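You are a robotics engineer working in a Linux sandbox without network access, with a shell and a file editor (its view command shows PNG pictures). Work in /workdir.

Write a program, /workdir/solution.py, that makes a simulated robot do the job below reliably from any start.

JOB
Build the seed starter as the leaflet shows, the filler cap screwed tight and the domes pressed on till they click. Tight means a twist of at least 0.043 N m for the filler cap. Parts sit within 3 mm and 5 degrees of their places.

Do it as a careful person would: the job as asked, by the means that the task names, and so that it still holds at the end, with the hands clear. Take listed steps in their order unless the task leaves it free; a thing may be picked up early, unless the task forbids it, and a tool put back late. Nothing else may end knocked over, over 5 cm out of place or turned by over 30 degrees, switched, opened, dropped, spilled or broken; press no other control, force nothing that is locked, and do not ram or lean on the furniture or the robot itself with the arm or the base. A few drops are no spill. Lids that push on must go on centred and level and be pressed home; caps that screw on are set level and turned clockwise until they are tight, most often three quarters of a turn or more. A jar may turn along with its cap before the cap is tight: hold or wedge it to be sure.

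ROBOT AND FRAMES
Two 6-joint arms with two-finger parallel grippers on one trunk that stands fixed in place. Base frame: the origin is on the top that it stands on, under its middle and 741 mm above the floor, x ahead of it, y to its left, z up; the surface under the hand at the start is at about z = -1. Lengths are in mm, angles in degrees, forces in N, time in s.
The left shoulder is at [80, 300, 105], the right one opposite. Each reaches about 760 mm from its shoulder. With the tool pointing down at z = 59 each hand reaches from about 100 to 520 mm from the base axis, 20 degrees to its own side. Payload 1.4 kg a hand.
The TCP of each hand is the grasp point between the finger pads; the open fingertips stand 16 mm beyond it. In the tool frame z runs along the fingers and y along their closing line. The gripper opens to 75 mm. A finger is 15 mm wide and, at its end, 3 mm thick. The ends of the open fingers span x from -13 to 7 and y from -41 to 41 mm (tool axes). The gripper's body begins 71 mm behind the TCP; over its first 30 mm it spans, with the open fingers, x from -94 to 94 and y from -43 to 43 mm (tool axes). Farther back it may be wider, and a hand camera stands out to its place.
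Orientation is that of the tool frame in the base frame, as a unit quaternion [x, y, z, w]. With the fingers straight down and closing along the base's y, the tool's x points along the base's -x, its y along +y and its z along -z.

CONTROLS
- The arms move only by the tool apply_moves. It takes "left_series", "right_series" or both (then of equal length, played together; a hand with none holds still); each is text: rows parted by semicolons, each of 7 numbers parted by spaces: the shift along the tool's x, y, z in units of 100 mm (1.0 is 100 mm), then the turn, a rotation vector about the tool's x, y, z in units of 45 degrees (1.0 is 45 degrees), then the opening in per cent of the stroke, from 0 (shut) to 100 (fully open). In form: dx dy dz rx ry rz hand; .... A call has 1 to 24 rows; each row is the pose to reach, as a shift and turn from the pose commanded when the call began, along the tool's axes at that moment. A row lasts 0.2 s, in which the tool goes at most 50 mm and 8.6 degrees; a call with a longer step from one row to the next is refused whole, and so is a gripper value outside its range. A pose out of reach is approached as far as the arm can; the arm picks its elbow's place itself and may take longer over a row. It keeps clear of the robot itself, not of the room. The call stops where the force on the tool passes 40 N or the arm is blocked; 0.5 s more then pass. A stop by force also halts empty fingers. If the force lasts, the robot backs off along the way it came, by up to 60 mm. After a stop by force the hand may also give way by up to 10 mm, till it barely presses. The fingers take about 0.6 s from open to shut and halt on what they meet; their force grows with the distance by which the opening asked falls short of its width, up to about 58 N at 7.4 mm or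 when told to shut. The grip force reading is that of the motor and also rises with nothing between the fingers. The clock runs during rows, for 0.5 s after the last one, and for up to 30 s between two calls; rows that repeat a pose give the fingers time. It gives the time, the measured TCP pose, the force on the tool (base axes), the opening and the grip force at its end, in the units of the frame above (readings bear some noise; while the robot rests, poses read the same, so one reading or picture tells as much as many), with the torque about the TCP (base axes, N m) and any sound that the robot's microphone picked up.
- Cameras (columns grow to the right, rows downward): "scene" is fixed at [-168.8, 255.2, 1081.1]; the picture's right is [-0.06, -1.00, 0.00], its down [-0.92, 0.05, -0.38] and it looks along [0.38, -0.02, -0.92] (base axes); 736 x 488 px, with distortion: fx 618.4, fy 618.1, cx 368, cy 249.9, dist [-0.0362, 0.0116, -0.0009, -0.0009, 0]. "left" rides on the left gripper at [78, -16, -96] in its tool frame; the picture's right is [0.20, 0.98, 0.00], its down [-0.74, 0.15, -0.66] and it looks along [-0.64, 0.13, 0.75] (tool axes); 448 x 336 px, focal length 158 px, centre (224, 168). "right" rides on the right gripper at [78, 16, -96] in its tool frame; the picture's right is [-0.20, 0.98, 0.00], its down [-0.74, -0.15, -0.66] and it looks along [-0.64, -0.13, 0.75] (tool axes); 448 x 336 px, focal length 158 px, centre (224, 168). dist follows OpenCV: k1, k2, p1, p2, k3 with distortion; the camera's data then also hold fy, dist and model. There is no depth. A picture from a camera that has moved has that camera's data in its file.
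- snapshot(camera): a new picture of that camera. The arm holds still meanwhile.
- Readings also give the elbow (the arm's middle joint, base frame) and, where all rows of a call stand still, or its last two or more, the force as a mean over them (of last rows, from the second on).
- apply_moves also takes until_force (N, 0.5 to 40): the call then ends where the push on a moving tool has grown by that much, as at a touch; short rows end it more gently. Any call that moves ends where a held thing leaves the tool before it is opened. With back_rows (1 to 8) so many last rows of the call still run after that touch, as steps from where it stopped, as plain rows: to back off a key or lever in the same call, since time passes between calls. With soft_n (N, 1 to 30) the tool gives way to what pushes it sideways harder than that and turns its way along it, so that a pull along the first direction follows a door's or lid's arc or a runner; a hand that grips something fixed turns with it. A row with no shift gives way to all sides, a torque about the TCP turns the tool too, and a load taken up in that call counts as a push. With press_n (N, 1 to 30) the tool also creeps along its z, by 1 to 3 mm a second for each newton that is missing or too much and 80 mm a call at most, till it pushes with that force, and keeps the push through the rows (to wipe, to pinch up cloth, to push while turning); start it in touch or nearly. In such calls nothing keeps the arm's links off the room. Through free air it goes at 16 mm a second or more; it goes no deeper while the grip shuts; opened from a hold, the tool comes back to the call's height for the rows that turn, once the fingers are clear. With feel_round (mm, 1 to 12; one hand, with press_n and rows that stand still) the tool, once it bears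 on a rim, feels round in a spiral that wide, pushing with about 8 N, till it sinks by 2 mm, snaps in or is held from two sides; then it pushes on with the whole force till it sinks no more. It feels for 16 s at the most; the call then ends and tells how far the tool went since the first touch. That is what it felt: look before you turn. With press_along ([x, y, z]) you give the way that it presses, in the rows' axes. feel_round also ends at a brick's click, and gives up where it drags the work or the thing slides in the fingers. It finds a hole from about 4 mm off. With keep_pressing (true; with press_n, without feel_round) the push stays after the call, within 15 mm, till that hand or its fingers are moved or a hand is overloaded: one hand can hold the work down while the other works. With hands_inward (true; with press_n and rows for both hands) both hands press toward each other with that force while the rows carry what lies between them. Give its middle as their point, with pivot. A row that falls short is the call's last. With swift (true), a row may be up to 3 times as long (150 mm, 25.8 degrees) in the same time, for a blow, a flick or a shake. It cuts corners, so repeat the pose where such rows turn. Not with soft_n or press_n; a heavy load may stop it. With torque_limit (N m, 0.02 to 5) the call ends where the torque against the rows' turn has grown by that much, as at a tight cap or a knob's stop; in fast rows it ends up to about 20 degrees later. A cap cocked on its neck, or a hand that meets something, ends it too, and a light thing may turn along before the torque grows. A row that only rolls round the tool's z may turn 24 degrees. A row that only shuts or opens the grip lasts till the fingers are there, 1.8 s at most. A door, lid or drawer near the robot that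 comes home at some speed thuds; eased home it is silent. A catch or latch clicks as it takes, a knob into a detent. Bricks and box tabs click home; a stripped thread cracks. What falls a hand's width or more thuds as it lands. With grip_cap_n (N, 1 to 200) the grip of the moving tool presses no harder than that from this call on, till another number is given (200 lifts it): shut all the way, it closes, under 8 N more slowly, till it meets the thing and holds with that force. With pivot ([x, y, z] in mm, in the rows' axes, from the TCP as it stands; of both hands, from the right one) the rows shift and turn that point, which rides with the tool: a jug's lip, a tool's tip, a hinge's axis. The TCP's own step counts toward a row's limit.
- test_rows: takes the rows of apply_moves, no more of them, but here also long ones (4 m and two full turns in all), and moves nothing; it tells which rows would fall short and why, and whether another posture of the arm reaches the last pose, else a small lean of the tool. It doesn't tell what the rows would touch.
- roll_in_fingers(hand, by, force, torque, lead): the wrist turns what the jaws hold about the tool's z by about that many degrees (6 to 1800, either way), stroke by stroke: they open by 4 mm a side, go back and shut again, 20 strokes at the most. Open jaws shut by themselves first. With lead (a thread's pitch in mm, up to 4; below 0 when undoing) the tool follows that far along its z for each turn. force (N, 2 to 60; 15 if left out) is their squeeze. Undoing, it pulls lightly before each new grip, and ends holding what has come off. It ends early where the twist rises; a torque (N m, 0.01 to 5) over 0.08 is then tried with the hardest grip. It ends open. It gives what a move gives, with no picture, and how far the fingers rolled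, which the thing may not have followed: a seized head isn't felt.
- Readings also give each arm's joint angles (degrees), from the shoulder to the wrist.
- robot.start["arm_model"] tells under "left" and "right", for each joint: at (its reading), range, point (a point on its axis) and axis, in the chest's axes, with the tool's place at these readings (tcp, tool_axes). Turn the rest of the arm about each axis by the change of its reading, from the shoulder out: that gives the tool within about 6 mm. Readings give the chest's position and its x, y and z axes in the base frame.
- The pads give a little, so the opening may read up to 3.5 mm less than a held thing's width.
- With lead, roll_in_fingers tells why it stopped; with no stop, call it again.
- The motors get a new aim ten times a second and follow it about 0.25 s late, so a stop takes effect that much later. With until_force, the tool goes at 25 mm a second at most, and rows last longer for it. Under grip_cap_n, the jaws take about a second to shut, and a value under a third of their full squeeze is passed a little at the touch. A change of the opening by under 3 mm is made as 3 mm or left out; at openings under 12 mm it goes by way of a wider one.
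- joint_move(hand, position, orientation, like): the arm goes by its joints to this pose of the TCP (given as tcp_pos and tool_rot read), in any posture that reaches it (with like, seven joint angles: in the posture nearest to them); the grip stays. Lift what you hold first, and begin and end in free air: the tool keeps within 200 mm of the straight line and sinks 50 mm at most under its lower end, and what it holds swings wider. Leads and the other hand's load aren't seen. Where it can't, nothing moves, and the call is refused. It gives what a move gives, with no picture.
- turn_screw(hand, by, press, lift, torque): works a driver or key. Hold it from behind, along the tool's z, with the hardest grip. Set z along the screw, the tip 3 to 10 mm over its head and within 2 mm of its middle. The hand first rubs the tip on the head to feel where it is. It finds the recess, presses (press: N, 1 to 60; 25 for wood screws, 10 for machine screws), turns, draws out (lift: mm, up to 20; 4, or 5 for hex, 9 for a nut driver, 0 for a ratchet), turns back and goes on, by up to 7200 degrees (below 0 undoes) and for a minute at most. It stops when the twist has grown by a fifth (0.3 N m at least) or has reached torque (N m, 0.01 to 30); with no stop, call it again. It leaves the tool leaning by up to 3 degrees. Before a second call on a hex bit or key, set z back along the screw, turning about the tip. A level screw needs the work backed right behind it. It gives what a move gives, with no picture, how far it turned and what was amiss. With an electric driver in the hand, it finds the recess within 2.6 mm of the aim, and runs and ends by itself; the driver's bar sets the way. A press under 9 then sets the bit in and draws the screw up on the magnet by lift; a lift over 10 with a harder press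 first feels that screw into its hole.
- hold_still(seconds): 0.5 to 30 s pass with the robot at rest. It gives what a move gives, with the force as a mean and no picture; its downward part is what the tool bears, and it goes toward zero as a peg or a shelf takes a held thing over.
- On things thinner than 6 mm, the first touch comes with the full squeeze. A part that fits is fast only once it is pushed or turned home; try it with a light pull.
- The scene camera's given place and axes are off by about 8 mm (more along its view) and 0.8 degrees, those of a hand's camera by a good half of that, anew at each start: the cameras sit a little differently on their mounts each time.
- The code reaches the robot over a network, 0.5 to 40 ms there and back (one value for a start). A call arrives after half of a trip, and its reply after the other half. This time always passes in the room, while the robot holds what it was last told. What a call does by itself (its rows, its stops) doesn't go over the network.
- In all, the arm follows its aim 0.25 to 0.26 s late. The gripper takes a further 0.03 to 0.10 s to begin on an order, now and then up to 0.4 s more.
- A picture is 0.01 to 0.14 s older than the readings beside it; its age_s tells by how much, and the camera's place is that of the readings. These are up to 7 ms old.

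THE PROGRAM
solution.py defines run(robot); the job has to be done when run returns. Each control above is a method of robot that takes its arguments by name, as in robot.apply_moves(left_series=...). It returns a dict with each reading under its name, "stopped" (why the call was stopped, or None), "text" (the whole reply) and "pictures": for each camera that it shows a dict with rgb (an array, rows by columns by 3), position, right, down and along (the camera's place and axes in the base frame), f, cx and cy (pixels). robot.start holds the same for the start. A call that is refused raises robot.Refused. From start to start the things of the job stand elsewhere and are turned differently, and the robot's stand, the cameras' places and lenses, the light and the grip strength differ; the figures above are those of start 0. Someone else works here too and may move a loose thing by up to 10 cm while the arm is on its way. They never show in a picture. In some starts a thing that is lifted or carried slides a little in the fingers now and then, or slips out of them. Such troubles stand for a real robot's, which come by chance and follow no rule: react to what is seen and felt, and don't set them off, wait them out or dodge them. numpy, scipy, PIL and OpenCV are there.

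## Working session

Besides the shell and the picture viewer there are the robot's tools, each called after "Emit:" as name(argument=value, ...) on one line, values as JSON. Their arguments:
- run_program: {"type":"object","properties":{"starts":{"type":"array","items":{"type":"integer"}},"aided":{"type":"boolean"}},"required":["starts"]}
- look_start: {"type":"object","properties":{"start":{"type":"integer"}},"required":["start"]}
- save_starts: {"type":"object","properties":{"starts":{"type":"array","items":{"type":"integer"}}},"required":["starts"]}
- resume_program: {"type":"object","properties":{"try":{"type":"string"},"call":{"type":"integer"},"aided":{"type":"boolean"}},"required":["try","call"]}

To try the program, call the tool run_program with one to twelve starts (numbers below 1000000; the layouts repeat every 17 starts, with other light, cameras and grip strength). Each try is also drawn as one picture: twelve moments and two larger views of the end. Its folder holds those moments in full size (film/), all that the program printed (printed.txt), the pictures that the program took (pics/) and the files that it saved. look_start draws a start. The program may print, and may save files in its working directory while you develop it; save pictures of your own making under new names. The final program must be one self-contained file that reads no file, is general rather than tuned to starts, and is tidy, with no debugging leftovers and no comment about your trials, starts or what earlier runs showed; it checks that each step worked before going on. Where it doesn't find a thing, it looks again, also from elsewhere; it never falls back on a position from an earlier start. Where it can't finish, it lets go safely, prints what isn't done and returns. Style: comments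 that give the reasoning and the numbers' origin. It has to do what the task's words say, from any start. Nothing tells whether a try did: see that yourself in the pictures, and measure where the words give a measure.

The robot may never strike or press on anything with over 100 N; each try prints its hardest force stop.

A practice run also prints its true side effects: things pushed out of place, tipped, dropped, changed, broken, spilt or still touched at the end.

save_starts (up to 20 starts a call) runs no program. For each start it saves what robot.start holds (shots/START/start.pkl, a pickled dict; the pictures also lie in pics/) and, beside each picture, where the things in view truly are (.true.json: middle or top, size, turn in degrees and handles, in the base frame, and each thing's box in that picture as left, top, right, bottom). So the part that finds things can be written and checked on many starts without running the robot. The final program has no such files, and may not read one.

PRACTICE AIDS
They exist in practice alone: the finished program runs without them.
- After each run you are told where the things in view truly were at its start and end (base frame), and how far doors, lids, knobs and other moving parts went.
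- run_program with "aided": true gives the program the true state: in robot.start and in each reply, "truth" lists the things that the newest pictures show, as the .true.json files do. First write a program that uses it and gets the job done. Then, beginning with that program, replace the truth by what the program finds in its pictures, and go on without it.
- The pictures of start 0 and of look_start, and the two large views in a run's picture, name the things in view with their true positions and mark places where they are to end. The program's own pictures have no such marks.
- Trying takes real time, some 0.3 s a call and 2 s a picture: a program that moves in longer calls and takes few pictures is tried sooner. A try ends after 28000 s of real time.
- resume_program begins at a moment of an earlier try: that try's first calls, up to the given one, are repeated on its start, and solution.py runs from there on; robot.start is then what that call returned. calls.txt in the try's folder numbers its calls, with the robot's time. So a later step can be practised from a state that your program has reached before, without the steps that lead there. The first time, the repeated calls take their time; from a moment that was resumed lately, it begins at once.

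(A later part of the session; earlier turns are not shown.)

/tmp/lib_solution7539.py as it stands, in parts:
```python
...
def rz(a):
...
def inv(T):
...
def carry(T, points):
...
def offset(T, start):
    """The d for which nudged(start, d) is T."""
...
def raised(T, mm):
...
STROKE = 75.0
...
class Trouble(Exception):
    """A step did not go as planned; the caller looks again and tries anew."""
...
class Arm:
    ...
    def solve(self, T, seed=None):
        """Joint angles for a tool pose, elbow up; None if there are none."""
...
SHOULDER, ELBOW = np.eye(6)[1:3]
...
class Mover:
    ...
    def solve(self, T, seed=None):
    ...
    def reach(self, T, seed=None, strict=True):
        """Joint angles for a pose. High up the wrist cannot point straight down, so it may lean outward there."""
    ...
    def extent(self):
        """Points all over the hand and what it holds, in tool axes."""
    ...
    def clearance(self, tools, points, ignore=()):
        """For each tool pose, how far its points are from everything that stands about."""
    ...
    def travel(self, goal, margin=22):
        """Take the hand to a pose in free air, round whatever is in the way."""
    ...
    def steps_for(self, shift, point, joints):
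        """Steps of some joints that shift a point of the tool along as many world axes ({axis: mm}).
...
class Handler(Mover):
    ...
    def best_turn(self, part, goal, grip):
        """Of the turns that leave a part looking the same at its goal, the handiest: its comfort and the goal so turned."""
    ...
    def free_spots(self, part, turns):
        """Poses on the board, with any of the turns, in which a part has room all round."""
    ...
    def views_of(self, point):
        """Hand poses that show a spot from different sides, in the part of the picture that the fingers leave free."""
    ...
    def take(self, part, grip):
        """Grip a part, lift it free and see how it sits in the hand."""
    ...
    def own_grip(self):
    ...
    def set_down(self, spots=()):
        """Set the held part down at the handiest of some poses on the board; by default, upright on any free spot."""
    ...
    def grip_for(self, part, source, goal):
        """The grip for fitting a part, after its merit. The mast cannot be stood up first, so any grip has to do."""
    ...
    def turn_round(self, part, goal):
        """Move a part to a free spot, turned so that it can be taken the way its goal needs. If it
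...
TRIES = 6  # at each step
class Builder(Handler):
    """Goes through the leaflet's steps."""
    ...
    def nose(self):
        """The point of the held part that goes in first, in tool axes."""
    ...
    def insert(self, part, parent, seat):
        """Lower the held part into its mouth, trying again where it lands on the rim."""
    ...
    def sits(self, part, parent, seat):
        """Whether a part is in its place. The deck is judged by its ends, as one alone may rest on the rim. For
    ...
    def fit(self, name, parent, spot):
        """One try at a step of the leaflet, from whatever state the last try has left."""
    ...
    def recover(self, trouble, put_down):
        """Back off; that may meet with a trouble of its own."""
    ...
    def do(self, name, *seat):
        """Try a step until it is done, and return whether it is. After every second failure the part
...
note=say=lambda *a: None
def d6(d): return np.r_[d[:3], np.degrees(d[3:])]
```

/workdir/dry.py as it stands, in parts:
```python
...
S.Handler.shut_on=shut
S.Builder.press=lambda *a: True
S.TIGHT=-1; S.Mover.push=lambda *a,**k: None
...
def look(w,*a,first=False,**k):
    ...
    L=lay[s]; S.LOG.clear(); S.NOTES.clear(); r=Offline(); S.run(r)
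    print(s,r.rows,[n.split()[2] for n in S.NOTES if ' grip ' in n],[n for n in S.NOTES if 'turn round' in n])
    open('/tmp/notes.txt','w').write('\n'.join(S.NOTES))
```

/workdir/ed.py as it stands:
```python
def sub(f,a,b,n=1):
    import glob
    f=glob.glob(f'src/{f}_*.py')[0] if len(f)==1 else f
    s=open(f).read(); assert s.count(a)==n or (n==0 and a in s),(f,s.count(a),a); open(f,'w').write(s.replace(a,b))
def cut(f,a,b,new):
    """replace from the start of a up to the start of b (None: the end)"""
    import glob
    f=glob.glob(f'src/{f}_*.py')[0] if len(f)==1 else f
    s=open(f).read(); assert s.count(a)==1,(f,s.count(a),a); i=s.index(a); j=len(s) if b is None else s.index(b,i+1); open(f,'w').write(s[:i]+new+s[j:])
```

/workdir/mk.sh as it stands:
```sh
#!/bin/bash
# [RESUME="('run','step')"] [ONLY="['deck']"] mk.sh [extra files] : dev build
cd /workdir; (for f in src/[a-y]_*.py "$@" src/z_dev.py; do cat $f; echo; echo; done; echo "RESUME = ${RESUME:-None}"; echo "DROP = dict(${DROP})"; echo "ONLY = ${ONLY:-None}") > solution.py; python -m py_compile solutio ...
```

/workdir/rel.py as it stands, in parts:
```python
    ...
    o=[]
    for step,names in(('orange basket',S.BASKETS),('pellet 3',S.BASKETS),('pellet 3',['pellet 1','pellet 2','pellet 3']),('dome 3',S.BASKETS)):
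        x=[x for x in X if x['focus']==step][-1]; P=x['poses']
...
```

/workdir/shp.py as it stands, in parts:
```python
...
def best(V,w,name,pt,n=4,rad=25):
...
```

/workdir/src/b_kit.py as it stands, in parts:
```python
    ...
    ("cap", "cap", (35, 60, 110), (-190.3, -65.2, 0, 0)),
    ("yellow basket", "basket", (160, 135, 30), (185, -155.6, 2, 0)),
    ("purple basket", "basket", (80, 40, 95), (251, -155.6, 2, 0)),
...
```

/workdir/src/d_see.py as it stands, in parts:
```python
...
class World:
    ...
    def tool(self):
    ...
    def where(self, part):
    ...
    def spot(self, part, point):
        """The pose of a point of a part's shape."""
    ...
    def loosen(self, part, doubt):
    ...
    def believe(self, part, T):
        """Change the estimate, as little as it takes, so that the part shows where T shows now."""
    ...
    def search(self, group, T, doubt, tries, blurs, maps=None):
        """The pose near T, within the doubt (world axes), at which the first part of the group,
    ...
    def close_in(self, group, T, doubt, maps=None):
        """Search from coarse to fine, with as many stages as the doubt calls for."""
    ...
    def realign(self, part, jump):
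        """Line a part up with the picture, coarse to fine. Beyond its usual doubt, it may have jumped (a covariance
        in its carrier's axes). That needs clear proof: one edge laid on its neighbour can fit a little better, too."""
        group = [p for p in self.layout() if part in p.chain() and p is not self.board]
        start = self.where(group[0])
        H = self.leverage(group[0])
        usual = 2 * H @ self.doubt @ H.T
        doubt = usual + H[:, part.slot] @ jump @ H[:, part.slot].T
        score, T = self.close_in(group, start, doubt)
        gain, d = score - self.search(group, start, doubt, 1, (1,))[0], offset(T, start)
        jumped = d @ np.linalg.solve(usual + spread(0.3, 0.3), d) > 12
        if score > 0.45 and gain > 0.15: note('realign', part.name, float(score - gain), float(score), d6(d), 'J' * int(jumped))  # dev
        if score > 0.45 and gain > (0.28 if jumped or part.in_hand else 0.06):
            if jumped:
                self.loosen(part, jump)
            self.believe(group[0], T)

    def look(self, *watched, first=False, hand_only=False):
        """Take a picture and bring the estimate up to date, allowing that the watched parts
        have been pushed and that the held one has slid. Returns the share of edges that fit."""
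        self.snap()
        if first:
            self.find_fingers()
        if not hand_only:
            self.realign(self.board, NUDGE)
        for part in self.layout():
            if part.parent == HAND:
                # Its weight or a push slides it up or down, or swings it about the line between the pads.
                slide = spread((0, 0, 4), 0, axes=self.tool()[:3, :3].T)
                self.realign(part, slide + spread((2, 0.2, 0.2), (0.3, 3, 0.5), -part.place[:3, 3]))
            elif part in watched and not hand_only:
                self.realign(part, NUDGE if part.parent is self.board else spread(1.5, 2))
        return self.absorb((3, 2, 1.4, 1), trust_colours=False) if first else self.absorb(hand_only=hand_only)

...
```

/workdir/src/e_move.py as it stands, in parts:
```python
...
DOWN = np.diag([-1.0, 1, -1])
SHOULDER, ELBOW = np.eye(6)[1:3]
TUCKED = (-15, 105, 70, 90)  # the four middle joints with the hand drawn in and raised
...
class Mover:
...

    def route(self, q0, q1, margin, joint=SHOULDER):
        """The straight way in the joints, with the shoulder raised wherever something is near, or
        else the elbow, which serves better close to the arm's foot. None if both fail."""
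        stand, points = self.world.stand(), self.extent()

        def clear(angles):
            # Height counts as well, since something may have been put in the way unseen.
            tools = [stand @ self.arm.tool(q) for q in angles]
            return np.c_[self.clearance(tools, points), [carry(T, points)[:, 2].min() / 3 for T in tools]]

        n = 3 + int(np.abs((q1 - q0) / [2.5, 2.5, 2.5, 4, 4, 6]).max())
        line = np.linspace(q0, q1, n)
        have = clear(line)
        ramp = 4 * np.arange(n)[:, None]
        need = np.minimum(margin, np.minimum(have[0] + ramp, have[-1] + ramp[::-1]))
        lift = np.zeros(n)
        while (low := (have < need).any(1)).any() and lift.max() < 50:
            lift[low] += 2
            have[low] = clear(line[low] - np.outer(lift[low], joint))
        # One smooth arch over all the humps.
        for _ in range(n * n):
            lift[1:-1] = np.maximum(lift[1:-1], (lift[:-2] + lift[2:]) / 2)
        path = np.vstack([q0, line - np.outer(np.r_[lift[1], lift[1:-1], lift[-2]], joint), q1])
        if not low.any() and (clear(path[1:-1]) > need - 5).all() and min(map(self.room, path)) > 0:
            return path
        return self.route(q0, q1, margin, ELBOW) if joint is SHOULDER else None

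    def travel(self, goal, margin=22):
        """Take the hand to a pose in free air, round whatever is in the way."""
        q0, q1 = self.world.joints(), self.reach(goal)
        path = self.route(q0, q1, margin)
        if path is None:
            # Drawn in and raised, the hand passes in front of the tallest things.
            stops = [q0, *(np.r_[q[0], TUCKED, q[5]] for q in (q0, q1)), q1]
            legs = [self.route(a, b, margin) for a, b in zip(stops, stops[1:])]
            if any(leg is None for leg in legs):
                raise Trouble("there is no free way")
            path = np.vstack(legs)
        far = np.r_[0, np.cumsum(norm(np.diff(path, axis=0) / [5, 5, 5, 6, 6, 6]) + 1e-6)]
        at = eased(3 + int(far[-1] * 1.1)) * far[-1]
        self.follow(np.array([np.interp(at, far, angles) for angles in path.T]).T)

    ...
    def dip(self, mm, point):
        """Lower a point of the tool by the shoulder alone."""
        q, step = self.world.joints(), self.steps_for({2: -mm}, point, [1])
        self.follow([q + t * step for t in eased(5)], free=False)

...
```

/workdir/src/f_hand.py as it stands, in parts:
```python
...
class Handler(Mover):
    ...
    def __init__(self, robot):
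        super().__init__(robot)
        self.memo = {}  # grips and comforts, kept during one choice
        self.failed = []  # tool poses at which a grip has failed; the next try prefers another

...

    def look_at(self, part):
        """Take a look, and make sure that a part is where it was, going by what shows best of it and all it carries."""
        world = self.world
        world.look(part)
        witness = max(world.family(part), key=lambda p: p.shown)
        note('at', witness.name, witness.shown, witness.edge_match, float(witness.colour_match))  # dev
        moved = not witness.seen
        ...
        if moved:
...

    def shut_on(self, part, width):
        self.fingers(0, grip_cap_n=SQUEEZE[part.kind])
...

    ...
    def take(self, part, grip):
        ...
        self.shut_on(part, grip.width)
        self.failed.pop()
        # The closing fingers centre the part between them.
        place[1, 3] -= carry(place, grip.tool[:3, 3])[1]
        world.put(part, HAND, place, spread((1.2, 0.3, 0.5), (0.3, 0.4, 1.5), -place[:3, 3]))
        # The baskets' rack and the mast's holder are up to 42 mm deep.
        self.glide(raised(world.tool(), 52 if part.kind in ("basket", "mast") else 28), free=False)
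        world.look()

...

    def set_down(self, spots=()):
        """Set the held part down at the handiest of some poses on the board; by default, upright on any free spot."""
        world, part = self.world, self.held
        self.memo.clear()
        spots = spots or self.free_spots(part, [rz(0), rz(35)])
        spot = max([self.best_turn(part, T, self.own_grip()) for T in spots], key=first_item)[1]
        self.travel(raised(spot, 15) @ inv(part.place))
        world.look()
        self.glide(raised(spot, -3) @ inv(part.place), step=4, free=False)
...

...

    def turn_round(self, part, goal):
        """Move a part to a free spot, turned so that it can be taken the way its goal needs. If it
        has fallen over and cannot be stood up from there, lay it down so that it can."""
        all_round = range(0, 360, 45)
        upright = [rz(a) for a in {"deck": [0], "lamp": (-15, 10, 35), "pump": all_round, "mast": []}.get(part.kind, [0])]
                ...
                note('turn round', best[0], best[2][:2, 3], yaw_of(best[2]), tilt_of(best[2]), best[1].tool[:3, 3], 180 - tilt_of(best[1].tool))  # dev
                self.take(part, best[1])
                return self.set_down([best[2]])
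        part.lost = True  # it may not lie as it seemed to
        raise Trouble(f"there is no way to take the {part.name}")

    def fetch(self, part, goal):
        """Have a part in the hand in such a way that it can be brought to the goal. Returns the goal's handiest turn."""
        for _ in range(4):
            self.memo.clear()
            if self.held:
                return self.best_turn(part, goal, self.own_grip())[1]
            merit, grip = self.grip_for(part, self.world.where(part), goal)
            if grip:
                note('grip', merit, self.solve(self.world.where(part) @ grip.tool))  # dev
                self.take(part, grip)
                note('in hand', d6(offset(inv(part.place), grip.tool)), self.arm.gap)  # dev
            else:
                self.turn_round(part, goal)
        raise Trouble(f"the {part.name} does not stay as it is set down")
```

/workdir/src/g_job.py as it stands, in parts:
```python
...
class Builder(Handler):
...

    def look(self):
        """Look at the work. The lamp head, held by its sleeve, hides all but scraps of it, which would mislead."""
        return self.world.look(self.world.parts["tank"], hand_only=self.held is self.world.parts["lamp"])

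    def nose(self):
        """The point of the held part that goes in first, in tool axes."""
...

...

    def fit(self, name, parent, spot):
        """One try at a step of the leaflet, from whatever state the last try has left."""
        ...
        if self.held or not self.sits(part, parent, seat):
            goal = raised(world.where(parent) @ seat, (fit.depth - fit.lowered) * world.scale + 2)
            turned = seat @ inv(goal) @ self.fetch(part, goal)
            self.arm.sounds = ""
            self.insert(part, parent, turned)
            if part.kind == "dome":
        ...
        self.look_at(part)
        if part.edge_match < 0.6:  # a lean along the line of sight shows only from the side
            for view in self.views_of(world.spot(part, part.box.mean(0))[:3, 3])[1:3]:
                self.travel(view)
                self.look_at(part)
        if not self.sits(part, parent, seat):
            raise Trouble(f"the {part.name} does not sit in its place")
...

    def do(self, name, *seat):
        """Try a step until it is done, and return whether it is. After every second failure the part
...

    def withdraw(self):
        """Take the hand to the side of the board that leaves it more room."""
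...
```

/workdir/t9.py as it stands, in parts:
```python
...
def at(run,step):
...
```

```bash
cd /workdir && cat > /tmp/e.py <<'E'
from ed import *
cut('d','''        doubt = usual + H[:, part.slot] @ jump''','    def look(self','''        stayed = self.search(group, start, usual, 1, (1,))[0]
        near, T_near = (0, start) if part.in_hand else self.close_in(group, start, usual)
        far, T_far = self.close_in(group, start, usual + H[:, part.slot] @ jump @ H[:, part.slot].T)
        if far > max(0.45, stayed + 0.2): note('realign', part.name, float(stayed), float(near), float(far), d6(offset(T_far, start)))  # dev
        if far > max(0.45, stayed + 0.3, near + 0.06):
            self.loosen(part, jump)
            self.believe(group[0], T_far)
        elif near > max(0.45, stayed + 0.06):
            self.believe(group[0], T_near)

''')
cut('e','    def route(self','    def travel(self','''    def lifted(self, q, degrees, joint):
        """Joint angles with the hand raised by one joint or, with none given, straight up by 5 mm a degree."""
        if joint is not None or not degrees:
            return q - degrees * (np.arange(6) == joint)
        higher = self.reach(raised(self.world.stand() @ self.arm.tool(q), 5 * degrees), q, strict=False)
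        return q if higher is None else higher

    def route(self, q0, q1, margin):
        """The straight way in the joints, with the hand raised wherever something is near. None if that fails.
        The shoulder alone raises it highest, but also swings it outward, so other ways are tried next."""
        stand, points = self.world.stand(), self.extent()

        def clear(angles):
            # Height counts as well, since something may have been put in the way unseen.
            tools = [stand @ self.arm.tool(q) for q in angles]
            return np.c_[self.clearance(tools, points), [carry(T, points)[:, 2].min() / 3 for T in tools]]

        n = 3 + int(np.abs((q1 - q0) / [2.5, 2.5, 2.5, 4, 4, 6]).max())
        line = np.linspace(q0, q1, n)
        unraised = clear(line)
        ramp = 4 * np.arange(n)[:, None]
        need = np.minimum(margin, np.minimum(unraised[0] + ramp, unraised[-1] + ramp[::-1]))
        least = need - np.clip(need / 2, 1, 8)
        for joint in (SHOULDER, None, ELBOW):
            lift, have = np.zeros(n), unraised.copy()
            while (low := np.flatnonzero((have < need).any(1))).size and lift.max() < 50:
                lift[low] += 2
                have[low] = clear([self.lifted(line[i], lift[i], joint) for i in low])
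            # One smooth arch over all the humps, with a leg up to it and a leg down from it.
            for _ in range(n * n):
                lift[1:-1] = np.maximum(lift[1:-1], (lift[:-2] + lift[2:]) / 2)
            stops = [(0, up) for up in np.arange(0, lift[1] + 0.1, 2)] + list(enumerate(lift))[1:-1]
            stops += [(n - 1, up) for up in np.arange(0, lift[-2] + 0.1, 2)[::-1]]
            path = np.array([self.lifted(line[i], up, joint) for i, up in stops])
            if (clear(path) > least[[i for i, _ in stops]]).all() and min(map(self.room, path[1:])) > 0:
                note('route by', joint) if joint != SHOULDER else 0  # dev
                return path
        return None

''')
sub('e','''SHOULDER, ELBOW = np.eye(6)[1:3]''','''SHOULDER, ELBOW = 1, 2''')
sub('e','''self.steps_for({2: -mm}, point, [1])''','''self.steps_for({2: -mm}, point, [SHOULDER])''')
sub('e','''            # Drawn in and raised''','''            note('route tucked')  # dev
            # Drawn in and raised''')
cut('f','''    def turn_round(self''','''        all_round = ''','''    def way_round(self, part, goal):
        """A grip for moving a part, and a free spot where it is turned so that it can be taken the way its
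        goal needs. If it has fallen over and cannot be stood up from there, it is laid down so that it can."""
''')
sub('f','''                self.take(part, best[1])
                return self.set_down([best[2]])
''','''                return best[1:]
''')
cut('f','''        for _ in range(4):
            self.memo.clear()''','''        raise Trouble(f"the {part.name} does not stay''','''        for _ in range(4):
            if self.held and self.stopover is not None:
                self.set_down()
            self.memo.clear()
            if self.held:
                return self.best_turn(part, goal, self.own_grip())[1]
            merit, grip = self.grip_for(part, self.world.where(part), goal)
            note('grip', merit, self.solve(self.world.where(part) @ grip.tool)) if grip else 0  # dev
            grip, self.stopover = (grip, None) if merit > -np.inf else self.way_round(part, goal)
            self.take(part, grip)
            note('in hand', d6(offset(inv(part.place), grip.tool)), self.arm.gap)  # dev
''')
sub('f','''    def set_down(self, spots=()):
        """Set the held part down at the handiest of some poses on the board; by default, upright on any free spot."""''','''    def set_down(self):
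        """Set the held part down at its stopover or, if it has none, upright on the handiest free spot."""''')
sub('f','''        spots = spots or self.free_spots(part, [rz(0), rz(35)])
''','''        spots = self.free_spots(part, [rz(0), rz(35)]) if self.stopover is None else [self.stopover]
        if not spots:
            raise Trouble(f"there is no room to set the {part.name} down")
''')
sub('f','''        self.failed = []''','''        self.stopover = None  # where the held part goes first, if it is only held for turning it round
        self.failed = []''')
E
PYTHONPATH=. python /tmp/e.py; ./mk.sh; sed -i "s/\[n for n in S.NOTES if 'turn round' in n\]/[n[:22] for n in S.NOTES if 'turn round' in n or 'route' in n]/; s/\[n.split()\[2\] for n in S.NOTES if ' grip ' in n\]/min(float(n.split()[2]) for n in S.NOTES if ' grip ' in n)/" dry.py; export OMP_NUM_THREADS=1 OPENBLAS_NUM_THREADS=1; (python dry.py 0 1 2 3 4 5 6 7 8 >/tmp/a.txt 2>&1 & python dry.py 9 10 11 12 13 14 15 16 > /tmp/b.txt 2>&1; wait); cat /tmp/a.txt /tmp/b.txt | grep -v -E 'is built|calls' | cut -c1-250
```

```text
dome 1: the dome 1 does not sit in its place
dome 1: the dome 1 does not sit in its place
dome 1: the dome 1 does not sit in its place
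dome 1: the dome 1 does not sit in its place
dome 1: the dome 1 does not sit in its place
dome 1: the dome 1 does not sit in its place
Not fitted: dome 1, dome 2, dome 3, mast, lamp
0 1835 35.29 []
dome 1: the dome 1 does not sit in its place
dome 1: the dome 1 does not sit in its place
dome 1: the dome 1 does not sit in its place
dome 1: the dome 1 does not sit in its place
dome 1: the dome 1 does not sit in its place
dome 1: the dome 1 does not sit in its place
Not fitted: dome 1, dome 2, dome 3, mast, lamp
1 1827 37.88 []
dome 1: the dome 1 does not sit in its place
dome 1: the dome 1 does not sit in its place
dome 1: the dome 1 does not sit in its place
dome 1: the dome 1 does not sit in its place
dome 1: the dome 1 does not sit in its place
dome 1: the dome 1 does not sit in its place
Not fitted: dome 1, dome 2, dome 3, mast, lamp
2 1841 38.51 []
dome 1: the dome 1 does not sit in its place
dome 1: the dome 1 does not sit in its place
dome 1: the dome 1 does not sit in its place
dome 1: the dome 1 does not sit in its place
dome 1: the dome 1 does not sit in its place
dome 1: the dome 1 does not sit in its place
Not fitted: dome 1, dome 2, dome 3, mast, lamp
3 1838 39.28 []
dome 1: the dome 1 does not sit in its place
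dome 1: the dome 1 does not sit in its place
dome 1: the dome 1 does not sit in its place
dome 1: the dome 1 does not sit in its place
dome 1: the dome 1 does not sit in its place
dome 1: the dome 1 does not sit in its place
Not fitted: dome 1, dome 2, dome 3, mast, lamp
4 1863 38.75 []
dome 1: the dome 1 does not sit in its place
dome 1: the dome 1 does not sit in its place
dome 1: the dome 1 does not sit in its place
dome 1: the dome 1 does not sit in its place
dome 1: the dome 1 does not sit in its place
dome 1: the dome 1 does not sit in its place
Not fitted: dome 1, dome 2, dome 3, mast, lamp
5 1858 35.14 ['[27] route by None']
dome 1: the dome 1 does not sit in its place
dome 1: the dome 1 does not sit in its place
dome 1: the dome 1 does not sit in its place
dome 1: the dome 1 does not sit in its place
dome 1: the dome 1 does not sit in its place
dome 1: the dome 1 does not sit in its place
Not fitted: dome 1, dome 2, dome 3, mast, lamp
6 1863 37.35 []
dome 1: the dome 1 does not sit in its place
dome 1: the dome 1 does not sit in its place
dome 1: the dome 1 does not sit in its place
dome 1: the dome 1 does not sit in its place
dome 1: the dome 1 does not sit in its place
dome 1: the dome 1 does not sit in its place
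Not fitted: dome 1, dome 2, dome 3, mast, lamp
7 1852 37.74 []
dome 1: the dome 1 does not sit in its place
dome 1: the dome 1 does not sit in its place
dome 1: the dome 1 does not sit in its place
dome 1: the dome 1 does not sit in its place
dome 1: the dome 1 does not sit in its place
dome 1: the dome 1 does not sit in its place
Not fitted: dome 1, dome 2, dome 3, mast, lamp
8 1877 34.6 []
dome 1: the dome 1 does not sit in its place
dome 1: the dome 1 does not sit in its place
dome 1: the dome 1 does not sit in its place
dome 1: the dome 1 does not sit in its place
dome 1: the dome 1 does not sit in its place
dome 1: the dome 1 does not sit in its place
Not fitted: dome 1, dome 2, dome 3, mast, lamp
9 1914 40.42 ['[21] turn round 41.09 ', '[26] route by None']
dome 1: the dome 1 does not sit in its place
dome 1: the dome 1 does not sit in its place
dome 1: the dome 1 does not sit in its place
dome 1: the dome 1 does not sit in its place
dome 1: the dome 1 does not sit in its place
dome 1: the dome 1 does not sit in its place
Not fitted: dome 1, dome 2, dome 3, mast, lamp
10 1923 40.81 ['[21] turn round 41.05 ', '[26] route by None']
dome 1: the dome 1 does not sit in its place
dome 1: the dome 1 does not sit in its place
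dome 1: the dome 1 does not sit in its place
dome 1: the dome 1 does not sit in its place
dome 1: the dome 1 does not sit in its place
dome 1: the dome 1 does not sit in its place
Not fitted: dome 1, dome 2, dome 3, mast, lamp
11 1842 37.77 []
dome 1: the dome 1 does not sit in its place
dome 1: the dome 1 does not sit in its place
dome 1: the dome 1 does not sit in its place
dome 1: the dome 1 does not sit in its place
dome 1: the dome 1 does not sit in its place
dome 1: the dome 1 does not sit in its place
Not fitted: dome 1, dome 2, dome 3, mast, lamp
12 1818 38.5 []
dome 1: the dome 1 does not sit in its place
dome 1: the dome 1 does not sit in its place
dome 1: the dome 1 does not sit in its place
dome 1: the dome 1 does not sit in its place
dome 1: the dome 1 does not sit in its place
dome 1: the dome 1 does not sit in its place
Not fitted: dome 1, dome 2, dome 3, mast, lamp
13 1833 37.75 []
dome 1: the dome 1 does not sit in its place
dome 1: the dome 1 does not sit in its place
dome 1: the dome 1 does not sit in its place
dome 1: the dome 1 does not sit in its place
dome 1: the dome 1 does not sit in its place
dome 1: the dome 1 does not sit in its place
Not fitted: dome 1, dome 2, dome 3, mast, lamp
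14 1874 35.9 []
dome 1: the dome 1 does not sit in its place
dome 1: the dome 1 does not sit in its place
dome 1: the dome 1 does not sit in its place
dome 1: the dome 1 does not sit in its place
dome 1: the dome 1 does not sit in its place
dome 1: the dome 1 does not sit in its place
Not fitted: dome 1, dome 2, dome 3, mast, lamp
15 1849 38.14 []
dome 1: the dome 1 does not sit in its place
dome 1: the dome 1 does not sit in its place
dome 1: the dome 1 does not sit in its place
dome 1: the dome 1 does not sit in its place
dome 1: the dome 1 does not sit in its place
dome 1: the dome 1 does not sit in its place
Not fitted: dome 1, dome 2, dome 3, mast, lamp
16 1833 38.51 []
```

```bash
cd /workdir && cat > /tmp/e.py <<'E'
from ed import *
sub('dry.py','S.Builder.press=lambda *a: True','S.Builder.press=lambda b,*a: setattr(b.arm,"sounds","snap") or True')
sub('g','''            self.arm.sounds = ""
            self.insert(''','''            self.insert(''')
sub('f','''        self.failed.pop()
''','''        self.failed.pop()
        self.arm.sounds = ""
''')
E
PYTHONPATH=. python /tmp/e.py; ./mk.sh; cat > dryall.sh <<'E'
export OMP_NUM_THREADS=1 OPENBLAS_NUM_THREADS=1; (python dry.py 0 1 2 3 4 5 6 7 8 >/tmp/a.txt 2>&1 & python dry.py 9 10 11 12 13 14 15 16 > /tmp/b.txt 2>&1; wait); cat /tmp/a.txt /tmp/b.txt | grep -v -E 'is built|calls' | uniq | sed "s/turn round/tr/g; s/route //g; s/'//g" | cut -c1-200 | head -30
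E
bash dryall.sh
```

```text
0 1954 35.29 [[170] tr 40.76]
1 2039 37.88 [[175] tr 40.35, [185] by None]
2 2038 38.51 [[176] tr 40.66]
3 2033 39.28 [[174] tr 40.44]
4 1984 38.75 [[173] tr 40.95]
5 2007 35.14 [[27] by None, [178] tr 40.53]
6 1964 37.35 [[173] tr 40.64]
7 2044 37.74 [[179] tr 40.65]
8 2009 34.6 [[177] tr 40.82]
9 2052 40.25 [[21] tr 41.09 , [26] by None, [182] tr 40.67]
10 2062 40.25 [[21] tr 41.05 , [26] by None, [184] tr 40.64]
11 2034 37.77 [[176] tr 40.61]
12 2010 38.5 [[174] tr 40.40]
13 2009 37.75 [[174] tr 40.64]
14 2022 35.9 [[179] tr 40.74]
15 1987 38.14 [[174] tr 40.80]
16 2021 38.51 [[175] tr 40.73]
```

```bash
cd /workdir && cat > /tmp/e.py <<'E'
from ed import *
cut('g','''    def look(self):''','''    def nose(self)''','')
sub('f','''    def look_at(self, part):''','''    def look(self):
        """Look at the work. The lamp head, when held, hides all but scraps of it, which would mislead."""
        self.world.look(self.world.parts["tank"], hand_only=self.held is self.world.parts["lamp"])

    def look_at(self, part):''')
sub('f','''    def shut_on(self''','''    def inspect(self, part):
        """Look at a part from two sides, since one view tells little of what lies along its line of sight."""
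        self.arm.opening = STROKE
        views = self.views_of(self.world.spot(part, part.box.mean(0))[:3, 3])
        for view in views[:3][-2:]:
            self.travel(view)
            self.look_at(part)

    def shut_on(self''')
sub('f','''else 28), free=False)
        world.look()''','''else 28), free=False)
        self.look()''')
sub('f','''@ inv(part.place))
        world.look()''','''@ inv(part.place))
        self.look()''')
cut('g','''        if part.edge_match < 0.6:''','''        if not self.sits(''','''        if part.edge_match < 0.6:
            self.inspect(part)
''')
sub('g','''    def fit(self, name, parent, spot):''','''    def fit(self, name, parent, spot, again):''')
sub('g','''            goal = raised(world.where(parent) @ seat, (fit''','''            if again and not self.held:
                self.inspect(world.parts["tank"])
            goal = raised(world.where(parent) @ seat, (fit''')
cut('g','''    def do(self''','''    def withdraw''','''    def do(self, name, parent, spot):
        """Try a step until it is done, and return whether it is. After every second failure the part is set down
        and taken anew: the lamp head, which blinds the camera, after each; the mast, which hardly stands, at the end."""
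        self.arm.sounds = ""
        for attempt in range(1, TRIES + 1):
            try:
                self.fit(name, parent, spot, attempt > 1)
                return True
            except Trouble as trouble:
                print(f"{name}: {trouble}")
                note(f"{name}: {trouble}")  # dev
                self.recover(trouble, attempt % {"lamp": 1, "mast": TRIES}.get(name, 2) == 0)
        return False

''')
E
PYTHONPATH=. python /tmp/e.py; ./mk.sh; cat > /tmp/q.py <<'E'
from t9 import *
for run in ['025_start36','025_start38','025_start39','025_start42']:
    o=[]
    for step,parts in (('deck',['tank','pump']),('pellet 1',['tank','deck','yellow basket']),('mast',['tank','dome 1','dome 3']),('lamp',['tank','mast'])):
        b=at(run,step); w=b.world; b.arm.gap=75
        for n in parts:
            p=w.parts[n]; o.append(n[:4]+str([int(T[2,3]) for T in b.views_of(w.spot(p,p.box.mean(0))[:3,3])][:3]).replace(' ',''))
    print(*o)
E
PYTHONPATH=. python /tmp/q.py
```

```text
Traceback (most recent call last):
  File "/tmp/q.py", line 1, in <module>
    from t9 import *
  File "/workdir/t9.py", line 2, in <module>
    import solution as S
  File "/workdir/solution.py", line 5, in <module>
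    import cv2
ModuleNotFoundError: No module named 'cv2'
```

```bash
cd /workdir && PYTHONPATH=.:$PYTHONPATH python /tmp/q.py
```

```text
tank[157,157,157] pump[157,157,157] tank[157,157,157] deck[208,208,208] yell[187,187,187] tank[157,157,157] dome[224,224,215] dome[224,224,224] tank[195] mast[241]
tank[157,157,157] pump[157,157,157] tank[157,157,157] deck[207,207,207] yell[187,187,187] tank[157,157,157] dome[223,223,215] dome[224,224,224] tank[207,195] mast[240]
tank[155,155,155] pump[155,155,155] tank[156,156,156] deck[204,204,204] yell[184,184,184] tank[156,156,156] dome[220,220,220] dome[219,219,219] tank[256,256,256] mast[244,244,235]
tank[157,157,157] pump[156,156,156] tank[157,157,157] deck[206,206,206] yell[186,186,186] tank[157,157,157] dome[222,222,222] dome[222,222,222] tank[207,194] mast[239,247,247]
```

```bash
cd /workdir && ./mk.sh && python dry.py 10 | cut -c1-200; sed -i "s/if g\[0\]=='realign' and g\[-1\] and not w.parts\[g\[1\]\].in_hand and n>1 and g\[3\]-g\[2\]>.2: out.append(.*/if g[0]=='realign' and not w.parts[g[1]].in_hand and n>1 and g[4]>max(g[2]+.3,g[3]+.06): out.append(f'#{n}J{g[1][:4]}{g[2]:.2f}>{g[4]:.2f}{g[5][:3].round().astype(int)}')/" rs.py; export OMP_NUM_THREADS=1 OPENBLAS_NUM_THREADS=1; (python rs.py 026_start47 025_start38 > /tmp/a.txt 2>&1 &  python rs.py 025_start45 025_start42 > /tmp/b.txt 2>&1; wait); cat /tmp/a.txt /tmp/b.txt
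```

```text
The seed starter is built.
211 calls 0 pics 13 s cpu 14
10 2062 40.25 ['[21] turn round 41.05 ', '[26] route by None', '[184] turn round 40.64']
026_start47 [0.8, 0.82, 0.69] 2 #25Jtank0.80>1.13[1 0 0] #59Jboar0.81>1.12[0 1 -2]
025_start38 [0.68, 0.69, 0.69] 1 #125Jboar0.50>0.86[1 0 -2]
025_start45 [1.09, 0.89, 0.85] 4 #39Jcap1.10>1.42[1 0 -3] #121lamp[3 2 -1] #122lamp[3 3 0] #123lamp[3 3 -1]
025_start42 [0.99, 0.85, 0.97] 2 #56Jcap1.05>1.41[1 0 -2] #96pell[3 -2 -2]
```

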